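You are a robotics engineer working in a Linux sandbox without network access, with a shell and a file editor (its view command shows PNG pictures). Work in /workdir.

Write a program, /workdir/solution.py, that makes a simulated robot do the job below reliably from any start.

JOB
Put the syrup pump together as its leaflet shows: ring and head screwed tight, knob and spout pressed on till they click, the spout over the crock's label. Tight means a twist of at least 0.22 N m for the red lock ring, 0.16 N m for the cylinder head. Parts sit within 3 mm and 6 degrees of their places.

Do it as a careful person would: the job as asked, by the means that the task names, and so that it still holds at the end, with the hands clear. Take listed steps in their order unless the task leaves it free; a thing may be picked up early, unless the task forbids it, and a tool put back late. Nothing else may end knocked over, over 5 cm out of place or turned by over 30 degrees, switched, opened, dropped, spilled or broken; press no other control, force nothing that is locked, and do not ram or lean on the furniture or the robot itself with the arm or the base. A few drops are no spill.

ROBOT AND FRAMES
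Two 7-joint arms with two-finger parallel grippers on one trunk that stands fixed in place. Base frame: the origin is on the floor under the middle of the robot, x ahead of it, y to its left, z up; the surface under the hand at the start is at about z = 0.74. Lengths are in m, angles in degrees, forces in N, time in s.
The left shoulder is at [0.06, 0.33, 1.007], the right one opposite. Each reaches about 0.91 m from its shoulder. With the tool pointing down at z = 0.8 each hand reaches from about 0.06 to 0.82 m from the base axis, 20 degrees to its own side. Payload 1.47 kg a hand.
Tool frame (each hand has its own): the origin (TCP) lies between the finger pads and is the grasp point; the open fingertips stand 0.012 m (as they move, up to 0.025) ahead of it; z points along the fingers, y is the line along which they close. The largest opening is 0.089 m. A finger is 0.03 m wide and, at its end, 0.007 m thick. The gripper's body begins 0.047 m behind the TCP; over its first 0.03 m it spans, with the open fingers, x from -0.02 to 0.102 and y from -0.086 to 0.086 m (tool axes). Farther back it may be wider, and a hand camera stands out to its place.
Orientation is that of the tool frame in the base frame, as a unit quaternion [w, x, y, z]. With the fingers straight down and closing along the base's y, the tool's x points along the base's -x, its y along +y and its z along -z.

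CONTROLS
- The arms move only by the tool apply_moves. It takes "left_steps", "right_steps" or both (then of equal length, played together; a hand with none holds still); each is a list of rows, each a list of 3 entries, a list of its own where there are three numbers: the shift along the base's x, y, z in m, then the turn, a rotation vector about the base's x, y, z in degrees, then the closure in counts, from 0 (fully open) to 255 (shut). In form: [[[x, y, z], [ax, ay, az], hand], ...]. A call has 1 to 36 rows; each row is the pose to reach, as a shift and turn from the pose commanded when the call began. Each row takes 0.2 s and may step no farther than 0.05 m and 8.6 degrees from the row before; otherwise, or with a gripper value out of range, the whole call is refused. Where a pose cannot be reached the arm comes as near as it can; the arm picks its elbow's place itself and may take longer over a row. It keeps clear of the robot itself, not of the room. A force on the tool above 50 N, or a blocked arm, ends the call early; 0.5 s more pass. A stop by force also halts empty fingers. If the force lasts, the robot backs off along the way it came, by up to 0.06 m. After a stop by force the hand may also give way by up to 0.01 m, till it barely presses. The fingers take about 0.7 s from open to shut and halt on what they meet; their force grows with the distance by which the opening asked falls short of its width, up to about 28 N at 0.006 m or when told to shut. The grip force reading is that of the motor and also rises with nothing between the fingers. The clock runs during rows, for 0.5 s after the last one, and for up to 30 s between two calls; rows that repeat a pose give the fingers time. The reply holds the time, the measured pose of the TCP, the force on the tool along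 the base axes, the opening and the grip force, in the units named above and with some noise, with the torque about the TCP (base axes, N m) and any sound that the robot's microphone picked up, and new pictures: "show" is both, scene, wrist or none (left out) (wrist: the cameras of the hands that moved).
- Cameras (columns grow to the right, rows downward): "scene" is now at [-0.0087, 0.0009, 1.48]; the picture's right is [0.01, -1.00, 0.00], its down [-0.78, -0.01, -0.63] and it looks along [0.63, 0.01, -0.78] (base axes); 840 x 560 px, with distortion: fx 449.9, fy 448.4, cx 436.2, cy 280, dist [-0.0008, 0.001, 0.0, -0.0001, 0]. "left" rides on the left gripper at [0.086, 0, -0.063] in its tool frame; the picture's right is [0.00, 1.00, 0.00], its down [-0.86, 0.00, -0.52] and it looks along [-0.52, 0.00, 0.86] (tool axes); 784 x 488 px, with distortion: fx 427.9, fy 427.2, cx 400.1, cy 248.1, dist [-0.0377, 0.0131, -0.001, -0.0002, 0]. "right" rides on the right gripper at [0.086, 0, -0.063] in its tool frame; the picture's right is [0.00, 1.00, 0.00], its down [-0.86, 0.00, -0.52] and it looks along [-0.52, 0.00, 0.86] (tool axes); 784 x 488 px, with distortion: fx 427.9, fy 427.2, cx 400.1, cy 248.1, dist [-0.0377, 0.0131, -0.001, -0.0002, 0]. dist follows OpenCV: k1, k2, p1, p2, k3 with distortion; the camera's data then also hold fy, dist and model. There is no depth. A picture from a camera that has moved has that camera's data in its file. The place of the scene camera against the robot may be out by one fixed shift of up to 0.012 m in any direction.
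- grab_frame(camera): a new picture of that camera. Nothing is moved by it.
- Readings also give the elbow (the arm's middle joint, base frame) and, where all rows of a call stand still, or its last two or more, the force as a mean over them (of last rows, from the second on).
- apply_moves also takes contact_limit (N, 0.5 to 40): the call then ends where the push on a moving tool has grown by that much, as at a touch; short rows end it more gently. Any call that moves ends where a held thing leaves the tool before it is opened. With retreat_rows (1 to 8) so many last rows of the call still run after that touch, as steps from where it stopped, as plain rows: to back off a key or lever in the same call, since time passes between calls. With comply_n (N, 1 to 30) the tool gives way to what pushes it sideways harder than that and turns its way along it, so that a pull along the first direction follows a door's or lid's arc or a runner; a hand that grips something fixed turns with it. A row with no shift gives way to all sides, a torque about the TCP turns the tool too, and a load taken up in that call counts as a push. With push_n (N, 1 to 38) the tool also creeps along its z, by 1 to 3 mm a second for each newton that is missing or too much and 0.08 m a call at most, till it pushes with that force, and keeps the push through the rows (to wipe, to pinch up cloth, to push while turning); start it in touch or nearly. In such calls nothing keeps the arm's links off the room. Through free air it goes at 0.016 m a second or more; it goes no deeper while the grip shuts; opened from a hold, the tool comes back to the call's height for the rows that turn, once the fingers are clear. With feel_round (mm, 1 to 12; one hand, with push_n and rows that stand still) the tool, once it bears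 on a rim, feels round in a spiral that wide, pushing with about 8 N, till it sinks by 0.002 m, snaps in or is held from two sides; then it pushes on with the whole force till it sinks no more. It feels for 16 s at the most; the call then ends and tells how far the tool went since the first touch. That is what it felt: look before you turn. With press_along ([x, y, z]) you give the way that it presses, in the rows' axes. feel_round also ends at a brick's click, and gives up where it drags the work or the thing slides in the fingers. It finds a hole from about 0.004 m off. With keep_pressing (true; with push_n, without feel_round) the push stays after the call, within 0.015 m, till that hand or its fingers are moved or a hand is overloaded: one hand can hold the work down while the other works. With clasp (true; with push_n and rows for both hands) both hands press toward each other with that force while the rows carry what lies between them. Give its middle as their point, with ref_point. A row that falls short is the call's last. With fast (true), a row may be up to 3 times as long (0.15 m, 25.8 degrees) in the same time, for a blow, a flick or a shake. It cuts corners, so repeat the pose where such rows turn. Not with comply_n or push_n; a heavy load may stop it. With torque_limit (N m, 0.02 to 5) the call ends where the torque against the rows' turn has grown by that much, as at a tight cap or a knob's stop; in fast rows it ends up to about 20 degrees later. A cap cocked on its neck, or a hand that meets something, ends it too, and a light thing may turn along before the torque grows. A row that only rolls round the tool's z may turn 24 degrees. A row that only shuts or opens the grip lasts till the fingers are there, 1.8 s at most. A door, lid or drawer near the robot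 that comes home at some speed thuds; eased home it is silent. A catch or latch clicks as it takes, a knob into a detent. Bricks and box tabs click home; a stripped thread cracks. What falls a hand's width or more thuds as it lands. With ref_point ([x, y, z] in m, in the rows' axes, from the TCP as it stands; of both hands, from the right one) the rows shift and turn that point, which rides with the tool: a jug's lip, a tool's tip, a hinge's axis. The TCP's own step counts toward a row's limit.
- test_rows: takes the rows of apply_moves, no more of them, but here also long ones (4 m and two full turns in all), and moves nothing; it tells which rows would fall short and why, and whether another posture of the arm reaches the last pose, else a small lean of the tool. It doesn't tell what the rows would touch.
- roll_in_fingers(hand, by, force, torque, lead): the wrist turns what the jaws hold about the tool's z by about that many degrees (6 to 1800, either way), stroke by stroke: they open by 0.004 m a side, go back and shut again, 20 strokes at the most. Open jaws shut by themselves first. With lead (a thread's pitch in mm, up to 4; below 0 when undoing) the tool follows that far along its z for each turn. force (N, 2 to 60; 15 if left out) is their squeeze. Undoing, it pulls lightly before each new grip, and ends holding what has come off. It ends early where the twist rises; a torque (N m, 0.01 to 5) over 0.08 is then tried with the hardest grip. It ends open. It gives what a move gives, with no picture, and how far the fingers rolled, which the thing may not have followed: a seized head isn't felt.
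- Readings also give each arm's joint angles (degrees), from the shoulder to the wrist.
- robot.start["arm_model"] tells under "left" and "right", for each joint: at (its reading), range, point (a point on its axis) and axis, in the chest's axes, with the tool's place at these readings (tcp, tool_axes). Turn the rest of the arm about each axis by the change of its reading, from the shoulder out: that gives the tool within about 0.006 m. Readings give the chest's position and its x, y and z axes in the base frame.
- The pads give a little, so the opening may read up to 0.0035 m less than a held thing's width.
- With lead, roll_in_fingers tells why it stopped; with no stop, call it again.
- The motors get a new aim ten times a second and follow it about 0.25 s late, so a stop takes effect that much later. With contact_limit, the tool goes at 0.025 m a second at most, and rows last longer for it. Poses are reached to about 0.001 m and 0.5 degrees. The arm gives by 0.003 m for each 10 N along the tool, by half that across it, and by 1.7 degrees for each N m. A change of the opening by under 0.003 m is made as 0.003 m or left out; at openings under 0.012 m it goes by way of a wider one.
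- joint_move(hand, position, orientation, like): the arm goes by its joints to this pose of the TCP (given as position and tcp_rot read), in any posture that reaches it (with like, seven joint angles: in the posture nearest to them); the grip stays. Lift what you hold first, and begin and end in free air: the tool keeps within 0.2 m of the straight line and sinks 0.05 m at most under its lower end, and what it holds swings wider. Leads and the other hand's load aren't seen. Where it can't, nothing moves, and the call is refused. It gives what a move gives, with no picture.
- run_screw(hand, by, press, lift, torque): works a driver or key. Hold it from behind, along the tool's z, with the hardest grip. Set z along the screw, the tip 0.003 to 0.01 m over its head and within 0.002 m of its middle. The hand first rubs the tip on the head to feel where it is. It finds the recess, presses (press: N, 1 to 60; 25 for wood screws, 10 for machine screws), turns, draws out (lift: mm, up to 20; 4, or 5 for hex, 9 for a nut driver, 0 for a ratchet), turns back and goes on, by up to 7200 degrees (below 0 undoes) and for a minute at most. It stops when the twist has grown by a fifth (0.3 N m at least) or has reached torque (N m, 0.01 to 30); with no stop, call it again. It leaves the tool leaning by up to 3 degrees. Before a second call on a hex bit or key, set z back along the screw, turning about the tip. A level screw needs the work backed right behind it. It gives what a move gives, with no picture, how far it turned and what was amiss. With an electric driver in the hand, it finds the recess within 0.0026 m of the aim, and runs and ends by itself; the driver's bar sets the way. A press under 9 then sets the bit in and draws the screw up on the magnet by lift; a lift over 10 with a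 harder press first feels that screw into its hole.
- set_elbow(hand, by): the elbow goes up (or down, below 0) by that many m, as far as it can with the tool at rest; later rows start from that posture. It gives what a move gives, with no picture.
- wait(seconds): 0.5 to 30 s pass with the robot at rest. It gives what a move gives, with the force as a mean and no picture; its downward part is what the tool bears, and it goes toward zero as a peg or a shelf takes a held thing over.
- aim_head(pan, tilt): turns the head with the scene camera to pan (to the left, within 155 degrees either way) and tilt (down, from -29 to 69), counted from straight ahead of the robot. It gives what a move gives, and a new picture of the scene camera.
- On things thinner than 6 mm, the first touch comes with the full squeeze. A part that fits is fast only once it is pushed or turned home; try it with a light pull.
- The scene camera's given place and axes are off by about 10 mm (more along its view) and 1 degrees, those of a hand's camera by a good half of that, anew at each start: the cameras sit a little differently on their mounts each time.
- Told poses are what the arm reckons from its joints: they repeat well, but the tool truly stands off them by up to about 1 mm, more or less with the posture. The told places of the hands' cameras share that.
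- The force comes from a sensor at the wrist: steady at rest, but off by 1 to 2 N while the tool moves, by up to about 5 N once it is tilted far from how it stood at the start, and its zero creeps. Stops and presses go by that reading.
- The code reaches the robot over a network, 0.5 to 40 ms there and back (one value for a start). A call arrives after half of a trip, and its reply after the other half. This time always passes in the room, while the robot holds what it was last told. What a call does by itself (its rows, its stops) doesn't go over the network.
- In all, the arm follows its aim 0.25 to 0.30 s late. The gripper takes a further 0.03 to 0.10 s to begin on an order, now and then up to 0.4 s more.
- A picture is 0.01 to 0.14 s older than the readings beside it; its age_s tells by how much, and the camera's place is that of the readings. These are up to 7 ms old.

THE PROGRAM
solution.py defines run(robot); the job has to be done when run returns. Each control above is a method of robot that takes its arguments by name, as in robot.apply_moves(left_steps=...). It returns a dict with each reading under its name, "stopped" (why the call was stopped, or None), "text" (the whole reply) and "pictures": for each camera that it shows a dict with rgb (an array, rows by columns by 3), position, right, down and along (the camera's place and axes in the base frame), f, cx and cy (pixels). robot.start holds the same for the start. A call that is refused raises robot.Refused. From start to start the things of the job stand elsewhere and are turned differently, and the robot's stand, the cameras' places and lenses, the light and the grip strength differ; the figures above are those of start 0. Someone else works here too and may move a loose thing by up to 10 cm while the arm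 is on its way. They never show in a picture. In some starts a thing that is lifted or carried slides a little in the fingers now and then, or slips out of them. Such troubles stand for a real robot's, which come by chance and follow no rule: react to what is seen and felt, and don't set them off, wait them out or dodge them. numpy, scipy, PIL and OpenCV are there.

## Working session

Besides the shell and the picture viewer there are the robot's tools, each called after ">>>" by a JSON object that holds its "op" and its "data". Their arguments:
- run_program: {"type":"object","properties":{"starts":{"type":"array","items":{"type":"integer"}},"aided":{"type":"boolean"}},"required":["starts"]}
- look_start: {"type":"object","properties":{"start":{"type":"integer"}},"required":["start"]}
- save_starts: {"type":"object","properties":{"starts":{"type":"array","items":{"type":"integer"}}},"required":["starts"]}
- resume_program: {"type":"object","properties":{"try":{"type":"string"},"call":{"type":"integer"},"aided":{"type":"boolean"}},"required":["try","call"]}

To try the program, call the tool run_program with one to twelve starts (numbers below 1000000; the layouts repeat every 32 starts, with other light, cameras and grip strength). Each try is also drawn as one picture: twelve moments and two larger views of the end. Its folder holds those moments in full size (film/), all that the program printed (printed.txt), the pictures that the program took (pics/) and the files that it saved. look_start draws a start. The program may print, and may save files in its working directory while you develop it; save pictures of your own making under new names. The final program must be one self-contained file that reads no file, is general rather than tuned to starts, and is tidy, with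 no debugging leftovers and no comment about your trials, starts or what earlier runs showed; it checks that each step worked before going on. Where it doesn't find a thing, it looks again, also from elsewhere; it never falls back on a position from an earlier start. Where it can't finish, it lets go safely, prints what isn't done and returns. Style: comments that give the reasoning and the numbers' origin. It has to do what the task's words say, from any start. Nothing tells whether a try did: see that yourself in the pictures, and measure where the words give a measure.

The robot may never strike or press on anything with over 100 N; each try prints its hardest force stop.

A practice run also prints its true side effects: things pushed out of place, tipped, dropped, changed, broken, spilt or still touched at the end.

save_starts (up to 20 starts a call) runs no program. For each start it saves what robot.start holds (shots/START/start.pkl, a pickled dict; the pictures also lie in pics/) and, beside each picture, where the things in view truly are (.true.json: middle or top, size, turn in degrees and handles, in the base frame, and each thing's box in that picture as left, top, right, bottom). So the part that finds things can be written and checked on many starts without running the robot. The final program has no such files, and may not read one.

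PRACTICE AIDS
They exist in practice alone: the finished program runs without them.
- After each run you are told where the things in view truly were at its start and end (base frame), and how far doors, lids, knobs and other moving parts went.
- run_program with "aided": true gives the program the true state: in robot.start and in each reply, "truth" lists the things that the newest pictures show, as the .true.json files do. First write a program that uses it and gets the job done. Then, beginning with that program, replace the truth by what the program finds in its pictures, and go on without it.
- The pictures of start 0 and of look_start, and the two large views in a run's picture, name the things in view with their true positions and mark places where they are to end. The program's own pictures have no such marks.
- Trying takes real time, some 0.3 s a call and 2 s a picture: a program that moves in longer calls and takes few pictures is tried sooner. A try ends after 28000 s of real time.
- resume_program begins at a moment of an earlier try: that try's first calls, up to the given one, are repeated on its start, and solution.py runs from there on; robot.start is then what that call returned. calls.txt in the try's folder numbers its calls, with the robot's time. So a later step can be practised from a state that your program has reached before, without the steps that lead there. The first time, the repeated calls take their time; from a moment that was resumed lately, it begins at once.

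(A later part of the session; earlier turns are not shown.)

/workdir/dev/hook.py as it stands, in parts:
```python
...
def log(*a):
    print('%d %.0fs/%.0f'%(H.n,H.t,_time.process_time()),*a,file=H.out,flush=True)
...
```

```bash
cd /workdir; cut -c1-170 runs/023_start3/log.txt
```

```text
0 0s/1 == survey
33 43s/2 camera q0.94 [0.059 0.306 0.034] [1.366 1.459 2.582]
68 90s/4 camera q0.94 [ 0.421 -0.047 -0.438] [ 1.46   0.23  -6.929]
68 90s/7   find crock m0.56 [0.59  0.148 0.791] hd174.8 ln0.0 err[ 0.1 -1.   0.6] true hd175 ln0
68 90s/13   find drying board m0.48 [ 0.559 -0.041  0.751] hd0.5 ln0.0 err[ 0.5  2.4 -2.6] true hd-180 ln0
68 90s/16   find pump body m0.51 [0.651 0.275 0.805] hd7.5 ln0.0 err[ 0.3 -1.3  0.7] true hd8 ln0
68 90s/19   find cover m0.69 [0.64  0.425 0.748] hd174.8 ln0.0 err[ 0.8 -1.1 -0.2] true hd175 ln0
68 90s/21   find lock ring m0.68 [0.467 0.257 0.746] hd39.9 ln0.0 err[ 0.1 -1.2 -0.3] true hd-79 ln0
68 90s/22   find small ball m0.55 [0.474 0.091 0.746] hd0.0 ln0.0 err[0.2 1.  0.4] true hd97 ln0
68 90s/23   find large ball m0.55 [0.489 0.001 0.757] hd-0.1 ln0.0 err[-0.1  0.9 -0.1] true hd-160 ln0
68 90s/28   find spring m0.40 [ 0.736 -0.05   0.776] hd-46.2 ln0.0 err[0.2 1.2 1. ] true hd13 ln0
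68 90s/37   find plunger m0.54 [ 0.693 -0.106  0.796] hd-24.2 ln0.0 err[-0.4  0.7  1.3] true hd-103 ln0
68 90s/38   find cylinder head m0.58 [0.412 0.339 0.748] hd141.1 ln0.0 err[-0.1 -0.4 -0.5] true hd168 ln0
68 90s/39   find collar m0.70 [0.38  0.06  0.746] hd22.8 ln0.0 err[-0.6 -0.2 -0.2] true hd119 ln0
68 90s/41   find collar m0.69 [ 0.66  -0.044  0.754] hd78.0 ln0.0 err[-0.1 -0.7 -0.1] true hd175 ln0
68 90s/43   find knob m0.66 [0.718 0.013 0.754] hd-123.1 ln0.0 err[0.  0.6 0.6] true hd-135 ln0
68 90s/47   find spout m0.57 [ 0.535 -0.107  0.774] hd-179.5 ln2.4 err[ 0.2  1.3 -0.8] true hd-180 ln3
68 90s/49 == label
76 136s/49   measure crock m0.61 [0.594 0.148 0.785] hd174.7 ln0.0 err[ 3.9 -1.3 -4.9] true hd175 ln0
76 136s/49 lettering 0.1594249272514681 hd175 [0.321 0.172 1.038]
76 136s/49 label [0.594 0.148 0.79 ] hd174.7 ln0.0 err[ 3.9 -1.3  0. ] true hd175 ln0
76 136s/49 == pump body
76 136s/50   plan 0.5 left pad[ 0.  0. 12.] pick hd97 ln0 place hd-95 ln0
85 151s/50   measure pump body m0.44 [0.65  0.275 0.805] hd7.5 ln0.0 err[-0.7 -1.2  1.1] true hd8 ln0
85 151s/50   plan 0.5 left pad[ 0.  0. 12.] pick hd97 ln0 place hd-95 ln0
88 158s/50     touches take False [-0.5 -0.1  0.4] [ 0.2  0.1 -0.4]
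90 159s/50     fit check_still m0.47 [-0.   0.1 -0.1] [ 0.1 -0.   0.4]
92 162s/50   taken w 0.0381 27.5
99 172s/50   measure crock m0.42 [0.589 0.148 0.79 ] hd174.8 ln0.0 err[-0.6 -0.5 -0.3] true hd175 ln0
99 172s/51     fit check_hold m0.44 [0.  0.1 0. ] [-0.2 -0.  -0.1]
99 172s/51     fit check_hold m0.45 [0.  0.1 0.1] [-0.3 -0.  -0.2]
99 172s/51   hold [0.608 0.183 0.984] hd154.5 ln0.3 err[ 0.3 -0.4  0.2] true hd155 ln0
102 177s/51     touches put_on False [-0.4  0.   0.1] [ 0.4  0.3 -2.3]
104 178s/51     fit check_hold m0.47 [ 0. -0.  0.] [-0. -0. -0.]
104 178s/51     fit check_hold m0.48 [ 0.1 -0.1  0. ] [ 0.1 -0.  -0.2]
104 178s/51   hold [0.59  0.149 0.915] hd174.7 ln0.1 err[ 0.6 -0.5 -0.4] true hd175 ln0
104 178s/51     fit check_still m0.68 [ 0.   0.1 -0.1] [ 0.4 -0.1 -0.3]
108 182s/51     touches ease_into_crock False [0.7 0.7 0.6] [ 0.9  0.5 -1.9]
110 187s/51     touches ease_into_crock False [1.1 0.5 1.1] [ 0.1  0.3 -2.5]
113 196s/51     touches put_on True [0.3 0.3 6.2] [ 0.7  0.5 -1. ]
123 207s/52   measure crock m0.40 [0.59  0.148 0.79 ] hd175.1 ln0.0 err[-1.   0.2  0.1] true hd175 ln0
123 207s/56   find crock m0.40 [0.59  0.148 0.79 ] hd175.1 ln0.0 err[-1.   0.2  0.1] true hd175 ln0
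123 207s/59   find crock m0.23 [0.63  0.185 0.791] hd90.1 ln0.0 err[38.8 36.7  1.2] true hd175 ln0
123 207s/59     fit confirm m0.48 [0.1 0.  0.2] [0.  0.  0.5]
123 207s/59 DONE pump body [0.59  0.148 0.81 ] hd175.1 ln0.0 err[ 0.  -0.8  0.5] true hd175 ln0
123 207s/59 == cover
123 207s/59   plan 5.9 left pad[ 0.  0. 18.] pick hd85 ln0 place hd85 ln0
130 226s/60   measure cover m0.58 [0.639 0.425 0.748] hd174.8 ln0.0 err[ 0.  -0.8  0.2] true hd175 ln0
130 226s/60   plan 5.9 left pad[ 0.  0. 18.] pick hd85 ln0 place hd85 ln0
133 232s/60     touches take False [-0.2  0.4  0.6] [ 0.3  0.2 -0.2]
135 233s/60     fit check_still m0.63 [ 0.  -0.1  0. ] [-0.2 -0.2  0.3]
137 236s/60   taken w 0.0081 28.0
144 245s/61   measure crock m0.31 [0.589 0.148 0.791] hd175.1 ln0.0 err[-2.   0.2  1. ] true hd175 ln0
144 245s/62   find crock m0.31 [0.589 0.148 0.791] hd175.1 ln0.0 err[-2.   0.2  1.1] true hd175 ln0
144 245s/65   find crock m0.21 [0.592 0.148 0.79 ] hd174.3 ln0.0 err[ 1.2 -0.5  0.4] true hd175 ln0
144 245s/65     fit check_hold m0.51 [-0.1 -0.1  0. ] [ 0.3  0.  -0.2]
144 245s/65     fit check_hold m0.58 [-0.1 -0.4 -0. ] [ 0.4 -0.1 -0.4]
144 245s/65   hold [0.554 0.126 0.964] hd115.3 ln0.6 err[-1.4 -0.3  0.9] true hd115 ln1
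144 245s/65     fit opening_for m0.44 [-0.  -0.   0.1] [-0.   0.1  1.2]
146 253s/65     touches put_on False [ 0.8  0.4 -0.3] [-0.4  0.2 -0.5]
148 254s/65     fit check_hold m0.57 [0. 0. 0.] [ 0. -0.  0.]
148 254s/65     fit check_hold m0.57 [0.1 0.  0. ] [ 0.   0.1 -0. ]
148 254s/65   hold [0.589 0.149 0.893] hd175.1 ln0.2 err[-0.8 -1.2 -0.3] true hd175 ln0
148 254s/65     fit check_still m0.52 [-0.1 -0.  -0.4] [ 1.6 -0.9  0.6]
152 259s/65     touches feel_into False [-0.3  0.9 -0.1] [ 0.5  0.4 -0.9]
154 263s/65     touches put_on True [ 0.7 -0.4  6.5] [ 0.6  0.5 -0.1]
164 274s/66   measure crock m0.44 [0.589 0.148 0.79 ] hd175.2 ln0.0 err[-1.7  0.2  0.4] true hd175 ln0
164 274s/66     fit confirm m0.51 [ 0.2  0.1 -0. ] [ 0.4 -0.1  0.2]
164 274s/66 DONE cover [0.589 0.148 0.848] hd175.2 ln0.0 err[-0.7 -0.8  0. ] true hd175 ln0
164 274s/66 == lock ring
164 274s/66   plan 5.8 left pad[ 0.  0. 17.] pick hd100 ln0 place hd-95 ln0
172 284s/67   measure lock ring m0.51 [0.466 0.257 0.746] hd36.8 ln0.0 err[-0.8 -0.9  0.1] true hd-79 ln0
172 284s/67   plan 5.8 left pad[ 0.  0. 17.] pick hd112 ln0 place hd-95 ln0
175 289s/67     touches take False [-0.4 -0.3 -0.1] [ 0.4  0.3 -0.2]
177 290s/67     fit check_still m0.43 [ 0.   0.1 -0. ] [ 0.2 -0.7 -0.6]
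179 294s/67   taken w 0.0549 28.1
186 306s/67   measure crock m0.44 [0.59  0.148 0.79 ] hd175.1 ln0.0 err[-0.8  0.4 -0. ] true hd175 ln0
186 306s/67     fit check_hold m0.38 [-0.  0.  0.] [0.  0.  0.1]
186 306s/67     fit check_hold m0.41 [-0.   0.4  0. ] [-0.1  0.1  0.3]
186 306s/67   hold [0.625 0.151 0.961] hd-145.0 ln0.1 err[ 0.4  0.1 -0.3] true hd114 ln0
186 306s/68     fit opening_for m0.51 [-0.  -0.   0.4] [-0.2  0.   0.3]
188 310s/68     touches put_on False [-0.   0.5 -0.5] [ 0.7  0.4 -0.1]
190 311s/68     fit check_hold m0.36 [-0.  0. -0.] [0. 0. 0.]
190 311s/68     fit check_hold m0.40 [ 0.1  0.7 -0. ] [0.  0.1 0.1]
190 311s/68   hold [0.63  0.146 0.89 ] hd175.3 ln0.1 err[ 0.3 -0.3 -0.5] true hd74 ln0
190 311s/68     fit check_still m0.49 [-0.  -0.5 -0.4] [ 0.1 -0.   0.3]
194 316s/68     touches feel_into False [-0.8  0.7 -0.4] [0.3 0.4 0.1]
196 319s/68     touches put_on True [0.1 0.2 5.9] [0.5 0.1 0.5]
197 323s/68     turn False 12 left -0 z0.8725 [0.7 0.3 0. ] [-0.16  0.1   0.02] wound 0
203 344s/68     turn False 35 left -0 z0.8710 [0.7 0.4 0. ] [ 0.15  0.05 -0.04] wound 87.96753450460535
209 365s/68     turn False 35 left -0 z0.8701 [ 1.4 -1.1  3.2] [-0.01  0.09  0.03] wound 359.9346691546231
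215 385s/68     turn False 35 left 0 z0.8676 [ 0.3 -0.1  0.1] [-0.04  0.02 -0.02] wound 631.902483592874
220 397s/68     turn True 101 left 92 z0.8679 [ 0.8  1.  -0.1] [-0.02  0.04 -0.04] wound 904.098276091503
224 403s/68     push 10.9 [0.631 0.144 0.868] [-2.4  0.4 11.1]
225 407s/68     turn False 20 left -0 z0.8681 [-4.2  1.4 11.8] [0.08 0.26 0.04] wound None
230 426s/68     turn True 101 left -96 z0.8672 [0.4 0.2 1.3] [-0.03  0.05 -0.11] wound 908.2610856905296
234 432s/68     push 11.3 [0.63  0.145 0.867] [-4.2  1.4 11.5]
235 436s/68     turn True 20 left -9 z0.8666 [0.3 0.2 0.3] [-0.01  0.1   0.  ] wound None
245 447s/69   measure crock m0.45 [0.592 0.148 0.79 ] hd173.7 ln0.1 err[0.1 0.2 0.2] true hd175 ln0
245 447s/69     fit confirm m0.47 [-0.3 -0.5 -0. ] [-0.2 -0.3  0.3]
245 447s/69 DONE lock ring [0.632 0.144 0.849] hd173.7 ln0.1 err[-0.2 -0.1  0.1] true hd67 ln0
245 447s/69 == small ball
245 447s/70   plan 6.1 left pad[ 0.  0. 22.] pick hd-120 ln0 place hd54 ln0
253 457s/70   measure small ball m0.54 [0.474 0.089 0.746] hd0.2 ln0.0 err[-0.  -0.7  0.4] true hd97 ln0
253 457s/70   plan 6.1 left pad[ 0.  0. 22.] pick hd-120 ln0 place hd54 ln0
258 466s/70     touches take False [-0.1  0.4 -0.9] [0.4 0.2 0. ]
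260 467s/70     fit check_still m0.59 [0. 0. 0.] [-0.2 -0.   0.3]
262 470s/70   taken w 0.0127 27.7
269 481s/71   measure crock m0.51 [0.591 0.148 0.79 ] hd173.7 ln0.0 err[-0.5 -0.1 -0.1] true hd175 ln0
269 481s/71     fit check_hold m0.40 [-0. -0. -0.] [-0.  0. -0.]
269 481s/71     fit check_hold m0.48 [ 0. -0.  0.] [ 0.9 -0.  -1.2]
269 481s/71   hold [0.542 0.154 0.962] hd-146.6 ln0.3 err[-0.5 -0.2 -0.7] true hd-50 ln1
269 481s/71     fit opening_for m0.53 [-0.   0.  -0.4] [0.1 0.7 0.2]
271 484s/71     touches put_on False [ 0.3  0.5 -0.2] [ 0.6 -0.3 -0.1]
273 486s/71     fit check_hold m0.23 [-0. -0. -0.] [-0.  0. -0.]
273 486s/71     fit check_hold m0.52 [ 0. -0.  0.] [-1.2 -0.   0.6]
273 486s/71   hold [0.541 0.154 0.891] hd173.9 ln0.2 err[-1.2 -1.  -0.7] true hd-89 ln1
273 486s/71     fit check_still m0.46 [-0.2  0.1  0.2] [-0.4 -0.2  0.2]
277 489s/71     touches put_on False [-0.5 -0.3 -0.2] [ 0.3 -0.1 -0.2]
284 496s/72 DONE small ball [0.542 0.153 0.859] hd173.7 ln0.0 err[-0.3 -1.6 -0. ] true hd-89 ln1
284 496s/72 == large ball
284 496s/72   plan 2.3 left pad[-5. -0. 21.] pick hd-135 ln15 place hd39 ln15
292 508s/72   measure large ball m0.49 [ 0.488 -0.     0.756] hd0.9 ln0.0 err[-0.6 -0.4 -0.7] true hd-160 ln0
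292 508s/72   plan 2.3 left pad[-5. -0. 21.] pick hd-134 ln15 place hd39 ln15
295 513s/72     touches take False [ 0.6 -0.2  0.4] [-0.2  0.4  0.1]
297 514s/72     fit check_still m0.56 [-0.  0. -0.] [-0.1 -0.3 -0.8]
299 517s/72   taken w 0.0189 27.7
306 527s/73   measure crock m0.48 [0.591 0.148 0.79 ] hd173.9 ln0.1 err[-0.7 -0.2  0.3] true hd175 ln0
306 527s/73     fit check_hold m0.30 [-0.  0. -0.] [0. 0. 0.]
306 527s/73     fit check_hold m0.64 [-0.  0.  0.] [-1.3 -0.   1.7]
306 527s/73   hold [0.618 0.128 0.961] hd-147.2 ln10.0 err[-0.5 -1.8 -1.5] true hd52 ln10
306 527s/73     fit opening_for m0.51 [-0.  -0.  -0.5] [ 0.2 -0.   0.7]
308 531s/73     touches put_on False [ 0.8  0.8 -0.3] [ 0.6 -0.5 -0.9]
310 532s/73     fit check_hold m0.28 [0. 0. 0.] [ 0. -0. -0.]
310 532s/73     fit check_hold m0.41 [ 0.  0. -0.] [0.2 0.  0.3]
310 532s/73   hold [0.632 0.144 0.894] hd174.0 ln0.3 err[-1.  -0.7 -1.9] true hd14 ln0
310 532s/73     fit check_still m0.56 [ 0.1 -0.  -0. ] [-0.1  0.2  0.2]
314 535s/73     touches put_on False [-0.2 -0.2  0.5] [ 0.8  0.  -0.5]
315 536s/73    HEARD thud
321 542s/74 DONE large ball [0.631 0.143 0.771] hd173.9 ln0.1 err[-0.9 -0.5  0.1] true hd56 ln80
321 542s/74 == spring
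321 542s/74   plan 2.8 left pad[ 0.  0. 18.] pick hd-61 ln30 place hd-111 ln30
330 553s/74   measure spring m0.39 [ 0.736 -0.051  0.776] hd-106.3 ln0.0 err[0.  0.  0.7] true hd13 ln0
330 553s/75   find spring m0.39 [ 0.736 -0.051  0.776] hd-115.7 ln0.0 err[0.  0.1 0.6] true hd13 ln0
330 553s/76   find spring m0.22 [ 0.734 -0.052  0.778] hd-155.6 ln10.1 err[-2.  -1.1  2.6] true hd13 ln0
330 553s/77   plan 2.6 left pad[ 0.  0. 18.] pick hd-61 ln30 place hd-111 ln30
333 562s/77     touches take False [ 0.3  0.1 -0.4] [-1.5  0.4 -1.3]
335 563s/77     fit check_still m0.44 [0.4 0.2 0. ] [-0.4  0.3 -0.5]
337 566s/77   taken w 0.0276 27.8
344 575s/77   measure crock m0.48 [0.592 0.148 0.79 ] hd173.9 ln0.1 err[-0.  -0.1  0. ] true hd175 ln0
344 575s/77     fit check_hold m0.32 [-0.  0. -0.] [ 0.  0. -0.]
344 575s/77     fit check_hold m0.44 [-0.5  0.5 -0.2] [ 0.  -0.  -0.5]
344 575s/77   hold [0.649 0.18  0.979] hd156.7 ln9.2 err[-0.3 -1.4 -0.8] true hd-54 ln9
344 575s/78     fit opening_for m0.46 [-0.  -0.  -0.3] [0.  0.  0.2]
346 578s/78     touches put_on False [-0.4 -0.6  0.1] [-1.1  0.5 -0.3]
348 579s/78     fit check_hold m0.41 [-0.  0. -0.] [-0. -0. -0.]
348 579s/78     fit check_hold m0.47 [-0.1  2.3 -0. ] [0.3 0.  0. ]
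348 579s/78   hold [0.632 0.143 0.919] hd173.8 ln0.3 err[-0.1 -1.  -0.6] true hd-37 ln0
348 579s/78     fit check_still m0.53 [-0.3  0.1 -0.1] [ 0.2 -0.1 -0.2]
352 584s/78     touches feel_into False [ 0.2 -0.3  0.6] [-1.2  0.6 -0.4]
353 587s/78     touches put_on False [-0.2 -0.8 -0.4] [-1.2  0.2 -0.3]
360 594s/78 DONE spring [0.632 0.144 0.805] hd173.9 ln0.1 err[-0.3 -1.4  0.1] true hd-36 ln0
360 594s/78 == plunger
360 594s/79   plan 2.2 left pad[-0.  0. 13.] pick hd-9 ln30 place hd-111 ln30
369 606s/79   measure plunger m0.58 [ 0.692 -0.108  0.795] hd-31.9 ln0.0 err[-0.9 -0.8  0.2] true hd-103 ln0
369 606s/80   plan 2.2 left pad[-0.  0. 13.] pick hd-17 ln30 place hd-111 ln30
372 614s/80     touches take False [ 0.4  1.6 -0.2] [-0.3  0.5 -2.6]
374 615s/80     fit check_still m0.57 [-0. -0.  0.] [-0.1  0.2 -0.2]
376 618s/80   taken w 0.0121 28.4
383 628s/81   measure crock m0.48 [0.592 0.148 0.79 ] hd173.9 ln0.1 err[-0.  -0.2 -0.1] true hd175 ln0
383 628s/81     fit check_hold m0.42 [-0.  0. -0.] [-0. -0. -0.]
383 628s/81     fit check_hold m0.37 [ 0.1 -1.5  0.1] [0.7 0.  1.3]
383 628s/81   hold [0.649 0.18  0.992] hd156.8 ln10.1 err[-0.3 -0.7 -0.1] true hd146 ln10
383 628s/81     fit opening_for m0.48 [-0.  -0.  -0.4] [ 0.1 -0.1  0.1]
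385 631s/81     touches put_on False [ 0.5 -0.4 -0.2] [-1.3  0.5 -0.7]
387 632s/81     fit check_hold m0.44 [-0.  0. -0.] [-0. -0. -0.]
387 632s/81     fit check_hold m0.47 [-0.1 -0.  -0.1] [ 0.2  0.  -0.3]
387 632s/81   hold [0.633 0.143 0.932] hd173.8 ln0.3 err[-0.2 -1.   0.2] true hd163 ln0
387 632s/81     fit check_still m0.54 [-0.4  0.2 -0.2] [ 0.1 -0.2 -0.2]
392 640s/81     touches feel_into True [-0.3 -0.3  6.4] [-1.2  0.1 -0.1]
394 646s/81     touches put_on True [ 0.4 -0.1 14.9] [-1.4  0.2  0.4]
404 657s/82   measure crock m0.46 [0.593 0.148 0.79 ] hd174.0 ln0.1 err[0.5 0.2 0.1] true hd175 ln0
404 657s/82     fit confirm m0.34 [0.6 0.4 0. ] [0.2 0.  0.1]
404 657s/82 DONE plunger [0.632 0.144 0.888] hd174.0 ln0.1 err[-0.8  0.  -0.4] true hd163 ln0
404 657s/82 == cylinder head
404 657s/83   plan 7.1 left pad[ 9.  0. 20.] pick hd6 ln15 place hd84 ln15
411 666s/83   measure cylinder head m0.43 [0.411 0.339 0.749] hd-56.3 ln0.0 err[-0.5  0.4  0.9] true hd168 ln0
411 666s/83   plan 7.3 left pad[11. -0. 19.] pick hd-26 ln30 place hd99 ln30
414 673s/83     touches take False [-0.1  0.5  0.2] [ 0.8 -0.2  1.8]
416 674s/83     fit check_still m0.56 [-0.1  0.1  0. ] [ 0.7 -0.2  0.3]
418 677s/83   taken w 0.0493 27.6
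424 686s/84   measure crock m0.35 [0.592 0.148 0.79 ] hd174.0 ln0.1 err[-0.2 -0.2  0.4] true hd175 ln0
424 686s/90   find crock m0.35 [0.592 0.148 0.79 ] hd173.9 ln0.0 err[-0.2 -0.1  0.3] true hd175 ln0
424 686s/97   find crock m0.25 [0.634 0.104 0.791] hd-86.4 ln0.0 err[ 42.1 -43.9   1.1] true hd175 ln0
424 686s/97     fit check_hold m0.47 [-0. -0.  0.] [-0.  -0.  -0.1]
424 686s/97     fit check_hold m0.52 [-0.3 -0.1  0.1] [ 0.4 -0.  -0.6]
424 686s/97   hold [0.63  0.168 1.009] hd-168.9 ln10.1 err[-0.5 -0.5 -0.4] true hd-50 ln10
424 686s/97     fit opening_for m0.41 [-0.6  0.1 -0. ] [0.4 0.1 0.2]
426 702s/97     touches put_on False [-0.  -0.1  0.4] [-1.4  0.4 -1.5]
428 703s/97     fit check_hold m0.52 [-0. -0.  0.] [-0. -0. -0.]
428 703s/97     fit check_hold m0.57 [-0.3 -0.   0.2] [ 0.3 -0.1 -0.4]
428 703s/97   hold [0.632 0.143 0.94 ] hd173.8 ln0.2 err[-0.5 -0.6  0.2] true hd-67 ln1
428 703s/97     fit check_still m0.47 [-0.6  0.1 -0.3] [ 0.  -0.2  0.1]
432 708s/97     touches feel_into False [ 0.2 -0.2  0.4] [-1.3  0.4 -1.5]
434 714s/97     touches put_on True [-0.3 -0.2  5.6] [-1.   0.  -0.7]
435 716s/98     turn False 8 left 0 z0.9030 [-0.9  1.   0.1] [ 0.14 -0.06  0.09] wound 0
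439 724s/98     turn True 15 left -88 z0.9034 [-2.  -1.4 -1.5] [-0.16 -0.36  0.09] wound 56.0605733868134
443 730s/98     push 11.1 [0.633 0.143 0.903] [-5.9  0.7 10.3]
444 735s/98     turn False 20 left -0 z0.9026 [-3.4  0.3  8.2] [-0.15 -0.19  0.08] wound None
445 736s/98 REFUSED apply_moves row 1 steps farther than a row can; nothing moved
445 736s/98 TROUBLE cylinder head apply_moves was refused: row 1 steps farther than a row can; nothing moved @ assemble:1972 screw:1915 follow:1280 act:1262 call:1199
448 739s/98 == cylinder head
448 739s/98   bearing 2.8 left pad[ 0.  0. 18.] pick hd69 ln0 place hd69 ln0
455 748s/99   measure crock m0.42 [0.592 0.147 0.79 ] hd174.8 ln0.1 err[ 0.  -1.   0.3] true hd175 ln0
455 748s/99     fit confirm m0.46 [-0.8  0.4 -0. ] [ 0.1 -0.   0.1]
458 755s/99     touches reach_for False [-0.1 -0.3 -0.1] [ 0.1  0.  -0.2]
461 764s/99     turn False 31 left 0 z0.8969 [ 0.4  0.4 -0.4] [0.1  0.03 0.01] wound 0
467 783s/99     turn False 35 left -0 z0.8958 [ 0.3 -0.9  2.7] [0.06 0.   0.03] wound 240.1189023037859
473 802s/99     turn False 35 left -0 z0.8940 [ 0.6 -0.6 -0.4] [0.03 0.   0.02] wound 511.99974942216915
478 813s/99     turn True 66 left 88 z0.8941 [ 0.1 -0.2 -0.3] [0.02 0.01 0.  ] wound 783.9948760735625
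482 819s/99     push 10.7 [0.632 0.143 0.894] [-5.5  1.9  9.9]
483 824s/99     turn False 20 left 0 z0.8940 [-5.   1.4  9.8] [0.07 0.18 0.03] wound None
486 832s/99     turn True 68 left -92 z0.8930 [-0.2 -0.7  0. ] [ 0.03 -0.04 -0.06] wound 784.0248893874998
490 838s/99     push 10.6 [0.633 0.143 0.893] [-5.3  2.1 10. ]
491 845s/100     turn False 20 left -1 z0.8921 [-3.8  1.9  9.2] [ 0.03 -0.08  0.21] wound None
493 847s/100     turn True 48 left -110 z0.8920 [-0.8 -1.3 -0.4] [ 0.04 -0.06  0.12] wound 964.4658548494565
497 853s/100     push 10.8 [0.633 0.142 0.892] [-3.6  1.1 10.6]
498 858s/100     turn True 20 left -5 z0.8921 [-0.5  0.7  0.4] [ 0.03 -0.01 -0.1 ] wound None
508 870s/100   measure crock m0.45 [0.592 0.147 0.79 ] hd174.1 ln0.1 err[ 0.1 -1.1  0.3] true hd175 ln0
508 870s/100     fit confirm m0.50 [-0.7  0.3 -0. ] [-0.   0.2  0.7]
508 870s/100 DONE cylinder head [0.632 0.143 0.872] hd174.1 ln0.1 err[-0.1 -0.1 -0.4] true hd-59 ln0
508 870s/100 == collar
508 870s/101   plan 8.2 left pad[ 9. -0. 21.] pick hd-7 ln15 place hd99 ln15
515 880s/102   measure collar m0.60 [0.38  0.06  0.746] hd32.7 ln0.0 err[-1.   0.3  0.2] true hd119 ln0
515 880s/103   plan 8.3 left pad[11.  0. 21.] pick hd3 ln30 place hd114 ln30
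518 887s/103     touches take False [-0.3  0.  -0.2] [0.  0.1 1.2]
520 888s/103     fit check_still m0.66 [-0.1  0.3  0. ] [-0.4  0.3 -0.1]
522 891s/103   taken w 0.026 27.2
529 901s/104   measure crock m0.42 [0.592 0.147 0.79 ] hd174.1 ln0.1 err[ 0.  -1.3 -0.1] true hd175 ln0
529 901s/111   find crock m0.41 [0.592 0.147 0.79 ] hd174.1 ln0.0 err[-0.  -1.3 -0.1] true hd175 ln0
529 901s/116   find crock m0.26 [0.633 0.103 0.79 ] hd-88.1 ln0.0 err[ 41.1 -45.1  -0.1] true hd175 ln0
529 901s/116     fit check_hold m0.68 [-0.  0.  0.] [-0. -0.  0.]
529 901s/116     fit check_hold m0.70 [-0.   0.1  0. ] [-0.3 -0.   0.3]
529 901s/116   hold [0.616 0.173 1.014] hd-168.6 ln10.0 err[-0.6 -1.4 -0.2] true hd-113 ln10
529 901s/116     fit opening_for m0.50 [ 0.3 -0.1 -0. ] [ 0.1  0.3 -0.2]
531 916s/116     touches put_on False [-0.1 -0.1  0.4] [-1.6  0.6 -1.6]
533 918s/116     fit check_hold m0.63 [-0.  0.  0.] [0. 0. 0.]
533 918s/116     fit check_hold m0.66 [-0.1  0.2  0. ] [-0.3  0.   0.3]
533 918s/116   hold [0.632 0.143 0.952] hd174.1 ln0.1 err[-0.5 -0.4 -0. ] true hd-130 ln0
533 918s/116     fit check_still m0.51 [-0.5 -0.1 -0. ] [-0.   0.1  0.4]
537 922s/116     touches feel_into False [ 0.2 -0.4 -0.5] [-1.6  0.6 -1.8]
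539 928s/116     touches put_on True [ 0.1 -0.   5.9] [-1.8  0.4 -0.8]
549 939s/117   measure crock m0.44 [0.592 0.147 0.79 ] hd174.1 ln0.1 err[ 0.  -1.2  0.2] true hd175 ln0
549 939s/117     fit confirm m0.52 [-0.1  0.6 -0. ] [-0.   0.2  0.2]
549 939s/117 DONE collar [0.632 0.143 0.886] hd174.1 ln0.1 err[-1.2 -0.1  0.1] true hd-130 ln0
549 939s/117 == collar
549 939s/118   plan 6.6 left pad[ 0.  0. 20.] pick hd-102 ln0 place hd-6 ln0
558 952s/119   measure collar m0.57 [ 0.66  -0.043  0.754] hd-8.7 ln0.0 err[-0.1 -0.3  0.2] true hd175 ln0
558 952s/120   plan 7.0 left pad[ 5.  0. 20.] pick hd-114 ln0 place hd69 ln0
561 958s/120     touches take False [0.3 0.6 0. ] [-0.3  0.  -0.2]
563 959s/120     fit check_still m0.65 [ 0.1 -0.  -0. ] [-0.  -0.1 -0.3]
565 963s/120   taken w 0.0257 27.8
572 974s/121   measure crock m0.48 [0.592 0.147 0.79 ] hd174.0 ln0.1 err[ 0.1 -1.1  0.2] true hd175 ln0
572 974s/121     fit check_hold m0.23 [ 0.  0. -0.] [0.1 0.  0.1]
572 974s/121     fit check_hold m0.50 [ 0.  -1.4  0. ] [-0.3  0.   1. ]
572 974s/121   hold [0.635 0.14  1.02 ] hd134.4 ln1.3 err[-1.2 -0.9 -0.5] true hd-42 ln0
572 974s/121     fit opening_for m0.50 [ 0.1  0.4 -0. ] [ 0.1 -0.   0.3]
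574 978s/121     touches put_on False [-0.5  0.1 -0.9] [-0.3  0.1 -0.6]
576 979s/121     fit check_hold m0.58 [-0.  0. -0.] [-0.  0. -0.]
576 979s/121     fit check_hold m0.60 [-0.1  0.4  0. ] [ 0.3 -0.  -0.4]
576 979s/121   hold [0.631 0.143 0.951] hd174.2 ln0.4 err[-1.  -1.4 -1.3] true hd-2 ln1
576 979s/121     fit check_still m0.52 [-0.   0.1  0. ] [-0.2 -0.1  0.1]
580 984s/121     touches feel_into False [-0.3 -0.2 -0.3] [ 0.1  0.  -0.7]
582 989s/121     touches put_on True [-0.1 -0.3  5.1] [-0.1  0.  -0.1]
592 1000s/122   measure crock m0.43 [0.592 0.147 0.791] hd174.1 ln0.1 err[ 0.2 -0.9  0.6] true hd175 ln0
592 1000s/122     fit confirm m0.44 [ 0.3  0.8 -0. ] [-0.   0.2  0.6]
592 1000s/122 DONE collar [0.632 0.143 0.898] hd174.1 ln0.1 err[-1.1 -0.9  0.1] true hd-3 ln0
592 1000s/122 == knob
592 1000s/123   plan 2.4 left pad[ 0.  0. 21.] pick hd-33 ln15 place hd-96 ln15
600 1010s/123   measure knob m0.50 [0.718 0.011 0.753] hd35.2 ln0.0 err[-0.4 -0.9 -0.2] true hd-135 ln0
600 1010s/123   plan 2.5 left pad[ 0. -0. 21.] pick hd-40 ln15 place hd69 ln15
603 1016s/123     touches take False [ 0.2  0.2 -0.6] [-0.4  0.2 -1.4]
605 1017s/124     fit check_still m0.56 [-0.1 -0.1  0. ] [-0.5  0.2 -0.8]
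607 1021s/124   taken w 0.0397 27.7
614 1029s/124   measure crock m0.47 [0.592 0.147 0.79 ] hd173.9 ln0.1 err[-0.  -1.1  0.1] true hd175 ln0
614 1029s/124     fit check_hold m0.40 [0. 0. 0.] [-0.1  0.  -0. ]
614 1029s/124     fit check_hold m0.49 [0.3 0.5 0. ] [-0.6  0.   0.5]
614 1029s/124   hold [0.625 0.122 1.025] hd-166.6 ln5.3 err[-0.5 -0.7  0.5] true hd-7 ln5
614 1029s/124     fit opening_for m0.49 [0.1 0.1 0. ] [ 0.2  0.2 -0.1]
616 1033s/125     touches put_on False [-0.5 -0.8 -0.1] [ 0.8 -0.1 -0.9]
618 1034s/125     fit check_hold m0.37 [0. 0. 0.] [-0.  0.  0.]
618 1034s/125     fit check_hold m0.52 [0.4 0.6 0. ] [-0.5 -0.   0.5]
618 1034s/125   hold [0.631 0.142 0.958] hd173.8 ln1.0 err[-1.1 -1.  -0.9] true hd-26 ln1
618 1034s/125     fit check_still m0.51 [-0.9  0.2 -0.1] [-0.2 -0.5 -0. ]
622 1039s/125     touches feel_into False [0.5 0.  2.8] [ 0.9 -0.5  2.1]
624 1044s/125     touches put_on True [ 0.9  0.  14.3] [ 1.  -0.5 -0.2]
627 1047s/126   bearing 1.3 left pad[ 0.  0. 20.] pick hd69 ln0 place hd69 ln0
634 1056s/126   measure crock m0.45 [0.592 0.147 0.79 ] hd174.0 ln0.1 err[-0.  -1.1 -0.3] true hd175 ln0
634 1056s/126     fit confirm m0.42 [-0.1  0.4  0. ] [ 0.  -0.1 -0.5]
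637 1063s/126     touches reach_for False [-0.6  0.1  0.7] [ 0.4  0.3 -0.4]
639 1066s/126     push 20 [0.634 0.142 0.975] [-2.1  0.8 20.1]
640 1068s/126     push 26 [0.634 0.142 0.975] [-4.8  1.6 26.6]
641 1070s/126    HEARD snap
641 1070s/126     push 32 [0.634 0.142 0.974] [-6.6  2.4 32.3]
653 1083s/127   measure crock m0.43 [0.593 0.147 0.79 ] hd174.1 ln0.1 err[ 0.6 -1.3 -0. ] true hd175 ln0
653 1083s/127     fit confirm m0.39 [-0.3  0.5  0. ] [-0.  0.  0.]
653 1083s/127 DONE knob [0.632 0.143 0.937] hd174.1 ln0.1 err[-0.6 -0.3 -0.4] true hd-27 ln0
653 1083s/127 == spout
653 1083s/128   plan 12.0 left pad[ 0.  0. 22.] pick hd1 ln2 place hd-6 ln0
660 1094s/128   measure spout m0.44 [ 0.534 -0.108  0.774] hd-179.6 ln2.9 err[-0.6  0.4 -1.3] true hd-179 ln3
660 1094s/130   plan 12.0 left pad[ 0.  0. 22.] pick hd0 ln3 place hd-6 ln0
663 1102s/130     touches take False [ 0.1 -0.4 -0.2] [-0.2  0.1 -0.7]
665 1104s/130     fit check_still m0.48 [ 0.4 -0.1  0. ] [-0.6 -0.2 -0.9]
667 1107s/130   taken w 0.0295 27.7
674 1114s/130   measure crock m0.39 [0.593 0.147 0.79 ] hd174.0 ln0.1 err[ 0.7 -0.8  0.3] true hd175 ln0
674 1114s/137   find crock m0.38 [0.593 0.147 0.79 ] hd174.0 ln0.0 err[ 0.7 -0.7  0.3] true hd175 ln0
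674 1114s/143   find crock m0.25 [0.623 0.182 0.79 ] hd103.5 ln0.0 err[31.2 34.1  0.2] true hd175 ln0
674 1114s/143     fit check_hold m0.40 [ 0. -0. -0.] [-0. -0.  0.]
674 1114s/143     fit check_hold m0.55 [ 0.2 -0.3 -0.1] [-0.9 -0.   1.1]
674 1114s/143   hold [0.52  0.176 0.981] hd134.1 ln0.2 err[-0.8  0.2 -1.5] true hd134 ln0
674 1114s/144     fit opening_for m0.54 [ 0.   0.  -0.1] [0.4 0.5 0.8]
676 1131s/144     touches put_on False [-0.2  0.6 -0.3] [ 0.1  0.3 -1. ]
678 1132s/144     fit check_hold m0.42 [-0.  0.  0.] [-0.  0. -0.]
678 1132s/144     fit check_hold m0.43 [-0.   0.2 -0. ] [ 0.2  0.  -0.2]
678 1132s/144   hold [0.511 0.158 0.912] hd173.8 ln0.3 err[-0.7  0.6 -2.1] true hd174 ln0
678 1132s/144     fit check_still m0.60 [-0.   0.1  0.1] [-0.1 -0.  -0.2]
682 1138s/144     touches feel_into False [-0.3  0.8 -0.3] [ 0.2  0.2 -1.4]
684 1142s/144     touches put_on True [ 0.2 -0.1 12. ] [-0.7  1.   0.6]
687 1145s/144   bearing 0.6 left pad[ 0.  0. 15.] pick hd-6 ln0 place hd-6 ln0
694 1154s/145   measure crock m0.38 [0.593 0.147 0.79 ] hd173.7 ln0.1 err[ 1.3 -0.7  0.3] true hd175 ln0
694 1154s/156   find crock m0.39 [0.593 0.147 0.79 ] hd173.8 ln0.0 err[ 1.4 -0.6  0.3] true hd175 ln0
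694 1154s/166   find crock m0.38 [0.593 0.147 0.79 ] hd173.8 ln0.0 err[ 1.4 -0.6  0.4] true hd175 ln0
694 1154s/166     fit confirm m0.42 [-1.  -2.3  1.2] [-1.4  0.3 -2.2]
697 1182s/166     touches reach_for False [-0.4 -0.5  0.9] [ 0.3 -0.1 -0.6]
699 1185s/166    HEARD snap
699 1185s/166     push 20 [0.546 0.153 0.914] [-2.3  2.4 18.1]
710 1197s/167   measure crock m0.39 [0.59  0.148 0.79 ] hd173.9 ln0.1 err[-1.6  0.3  0.3] true hd175 ln0
710 1197s/176   find crock m0.38 [0.59  0.148 0.79 ] hd174.0 ln0.0 err[-1.6  0.5  0.3] true hd175 ln0
710 1197s/183   find crock m0.35 [0.59  0.148 0.79 ] hd174.7 ln0.0 err[-1.6 -0.   0.2] true hd175 ln0
710 1197s/183     fit confirm m0.53 [ 0.4  0.1 -1.1] [0.4 1.  0.3]
710 1197s/183 DONE spout [0.509 0.157 0.884] hd173.9 ln0.1 err[-0.3 -0.9 -0.8] true hd173 ln0
710 1197s/183 == parking
```

View /workdir/runs/023_start3/film.png

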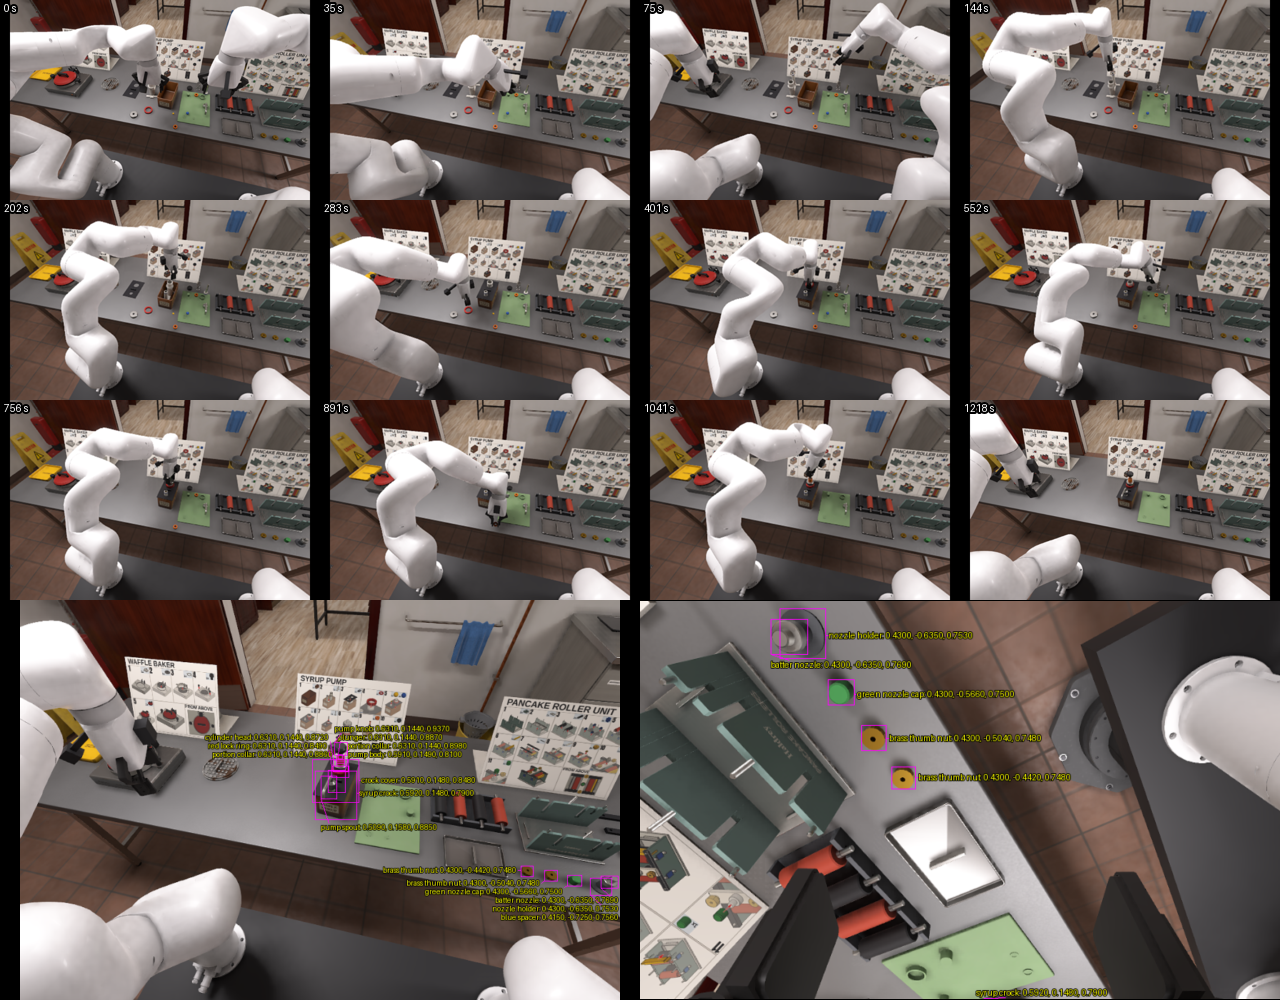

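```bash
cd /workdir && cat > dev/lg.sh <<'E'
#!/bin/bash
# lg.sh run_start first last : log lines of calls first..last
awk -v a=$2 -v b=$3 '$1>=a && $1<=b' /workdir/runs/$1/log.txt | sed -E 's/ +/ /g; s/\[ /[/g; s/ \]/]/g; s/-0\. /0 /g; s/-0\.\]/0]/g' | cut -c1-190
E
chmod +x dev/lg.sh; grep -E "TROUBLE|STOP|HEARD|REFUSED|SHORT|DONE" runs/023_start9/log.txt runs/023_start19/log.txt runs/023_start0/log.txt -h | cut -c1-190
```

```text
121 195s/54 DONE pump body [0.569 0.072 0.81 ] hd-174.0 ln0.0 err[-1.  -0.8  0.5] true hd-174 ln0
135 215s/55    STOP stopped in row 8 (left hand): the held thing left the tool; the commanded pose is now the measured one
135 215s/55 TROUBLE cover it slipped out of the fingers @ assemble:1965 take:1731 move:1286 follow:1280 act:1265
188 292s/70 DONE cover [0.57  0.073 0.848] hd-174.4 ln0.0 err[-1.1 -1.2  0. ] true hd-174 ln0
276 471s/73 DONE lock ring [0.61  0.077 0.849] hd-174.7 ln0.0 err[-1.6 -1.3  0. ] true hd179 ln0
313 521s/75 DONE small ball [0.524 0.068 0.859] hd-174.8 ln0.0 err[ 0.8 -1.2 -0. ] true hd59 ln5
329 543s/76 TROUBLE large ball the arm finds no room there @ assemble:1966 put_on:1789 look_closely:1427 cheapest:844
356 578s/80 TROUBLE large ball the arm finds no room there @ assemble:1966 put_on:1789 look_closely:1427 cheapest:844
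376 607s/82 TROUBLE large ball the arm finds no room there @ assemble:1966 put_on:1789 look_closely:1427 cheapest:844
396 635s/84 TROUBLE large ball the arm finds no room there @ assemble:1966 put_on:1789 look_closely:1427 cheapest:844
423 670s/87 TROUBLE large ball the arm finds no room there @ assemble:1966 put_on:1789 look_closely:1427 cheapest:844
444 699s/89 TROUBLE large ball the fingers came down on something @ assemble:1965 take:1720
460 722s/92 TROUBLE large ball the arm finds no room there @ assemble:1966 put_on:1789 look_closely:1427 cheapest:844
93 162s/52    STOP stopped in row 1 (left hand): the held thing left the tool; the commanded pose is now the measured one
93 162s/52 TROUBLE pump body it slipped out of the fingers @ assemble:1966 put_on:1789 look_closely:1429 go:1357 move:1286 follow:1280 act:1265
150 245s/64 DONE pump body [0.584 0.121 0.81 ] hd-176.5 ln0.0 err[ 0.6 -0.3  0.5] true hd-176 ln0
191 307s/70 DONE cover [0.583 0.121 0.848] hd-176.0 ln0.0 err[-0.5  0.8  0. ] true hd-176 ln0
324 554s/79 DONE lock ring [0.625 0.122 0.849] hd-178.2 ln0.0 err[-0.4  0.3  0. ] true hd-17 ln0
362 604s/80 DONE small ball [0.535 0.12  0.859] hd-178.2 ln0.0 err[-0.1 -0.6 -0. ] true hd61 ln2
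375 628s/81 TROUBLE large ball the fingers came down on something @ assemble:1965 take:1720
393 655s/83 REFUSED joint_move it found no way there; nothing moved
393 655s/83 TROUBLE large ball joint_move was refused: it found no way there; nothing moved @ assemble:1966 put_on:1789 look_closely:1429 go:1360 act:1262 call:1199
433 718s/86    HEARD thud
439 724s/86 DONE large ball [0.624 0.127 0.771] hd-175.8 ln0.0 err[-0.8 -0.1  0. ] true hd-47 ln54
478 779s/88 DONE spring [0.625 0.127 0.805] hd-175.7 ln0.0 err[0.6 1.9 0. ] true hd141 ln0
506 816s/90 TROUBLE plunger its place couldn't be made out @ assemble:1965 take:1714
536 859s/92 TROUBLE plunger its place couldn't be made out @ assemble:1965 take:1714
566 901s/95 TROUBLE plunger its place couldn't be made out @ assemble:1965 take:1714
629 987s/99 DONE plunger [0.624 0.126 0.888] hd-176.3 ln0.0 err[-0.8  0.1 -0.5] true hd-12 ln0
686 1103s/101 REFUSED apply_moves row 1 steps farther than a row can; nothing moved
686 1103s/101 TROUBLE cylinder head apply_moves was refused: row 1 steps farther than a row can; nothing moved @ assemble:1972 screw:1915 follow:1280 act:1262 call:1199
727 1196s/117 DONE cylinder head [0.622 0.125 0.872] hd-176.3 ln0.1 err[-0.5  0.3 -0.5] true hd40 ln0
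742 1218s/120 TROUBLE collar the collar is no longer where it was @ assemble:1965 take:1722 check_still:1658
794 1293s/127 DONE collar [0.623 0.125 0.886] hd-176.2 ln0.1 err[-1.1  0.5  0.1] true hd-68 ln0
838 1350s/144 DONE collar [0.623 0.125 0.898] hd-176.9 ln0.1 err[-0.2  0.2  0.1] true hd173 ln0
907 1482s/163    HEARD snap
919 1495s/164 DONE knob [0.623 0.125 0.937] hd-176.6 ln0.1 err[-0.1  0.2 -0.4] true hd10 ln0
970 1606s/200    HEARD snap
981 1618s/215 DONE spout [0.501 0.117 0.884] hd-175.9 ln0.1 err[-0.3 -0.1 -0.5] true hd-176 ln0
121 201s/51 DONE pump body [0.619 0.05  0.81 ] hd178.7 ln0.0 err[-1.1 -0.3  0.5] true hd179 ln0
162 263s/61 DONE cover [0.619 0.05  0.848] hd178.7 ln0.0 err[-0.9  0.   0. ] true hd179 ln0
210 333s/64 REFUSED apply_moves row 1 steps farther than a row can; nothing moved
210 333s/64 TROUBLE lock ring apply_moves was refused: row 1 steps farther than a row can; nothing moved @ assemble:1972 screw:1915 follow:1280 act:1262 call:1199
281 482s/66 DONE lock ring [0.659 0.049 0.849] hd178.3 ln0.1 err[-0.9  0.2  0. ] true hd-162 ln0
320 536s/68 DONE small ball [0.569 0.052 0.859] hd178.3 ln0.1 err[-0.7  0.6  0.1] true hd-5 ln2
358 587s/71 DONE large ball [0.659 0.049 0.771] hd178.3 ln0.1 err[-1.2  0.3  0.1] true hd99 ln104
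394 636s/73 DONE spring [0.659 0.049 0.805] hd178.3 ln0.1 err[-0.2  2.2  0.1] true hd-134 ln0
438 697s/76 DONE plunger [0.658 0.049 0.888] hd178.3 ln0.1 err[-0.6  0.3 -0.4] true hd124 ln0
453 717s/79 TROUBLE cylinder head the arm finds no room there @ assemble:1966 put_on:1789 look_closely:1427 cheapest:844
538 895s/85 REFUSED apply_moves row 1 steps farther than a row can; nothing moved
538 895s/85 TROUBLE cylinder head apply_moves was refused: row 1 steps farther than a row can; nothing moved @ assemble:1972 screw:1915 follow:1280 act:1262 call:1199
569 936s/87 DONE cylinder head [0.661 0.047 0.872] hd177.8 ln0.2 err[-0.2  0.2 -0.3] true hd116 ln0
569 936s/92 TROUBLE collar no hand can get at it @ assemble:1965 take:1704 make_plan:1698
581 959s/97 TROUBLE collar no hand can get at it @ assemble:1965 take:1704 make_plan:1698
593 980s/103 TROUBLE collar no hand can get at it @ assemble:1965 take:1704 make_plan:1698
605 1002s/109 TROUBLE collar no hand can get at it @ assemble:1965 take:1704 make_plan:1698
617 1022s/114 TROUBLE collar no hand can get at it @ assemble:1965 take:1704 make_plan:1698
629 1043s/119 TROUBLE collar no hand can get at it @ assemble:1965 take:1704 make_plan:1698
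642 1069s/125 TROUBLE collar no hand can get at it @ assemble:1965 take:1704 make_plan:1698
```

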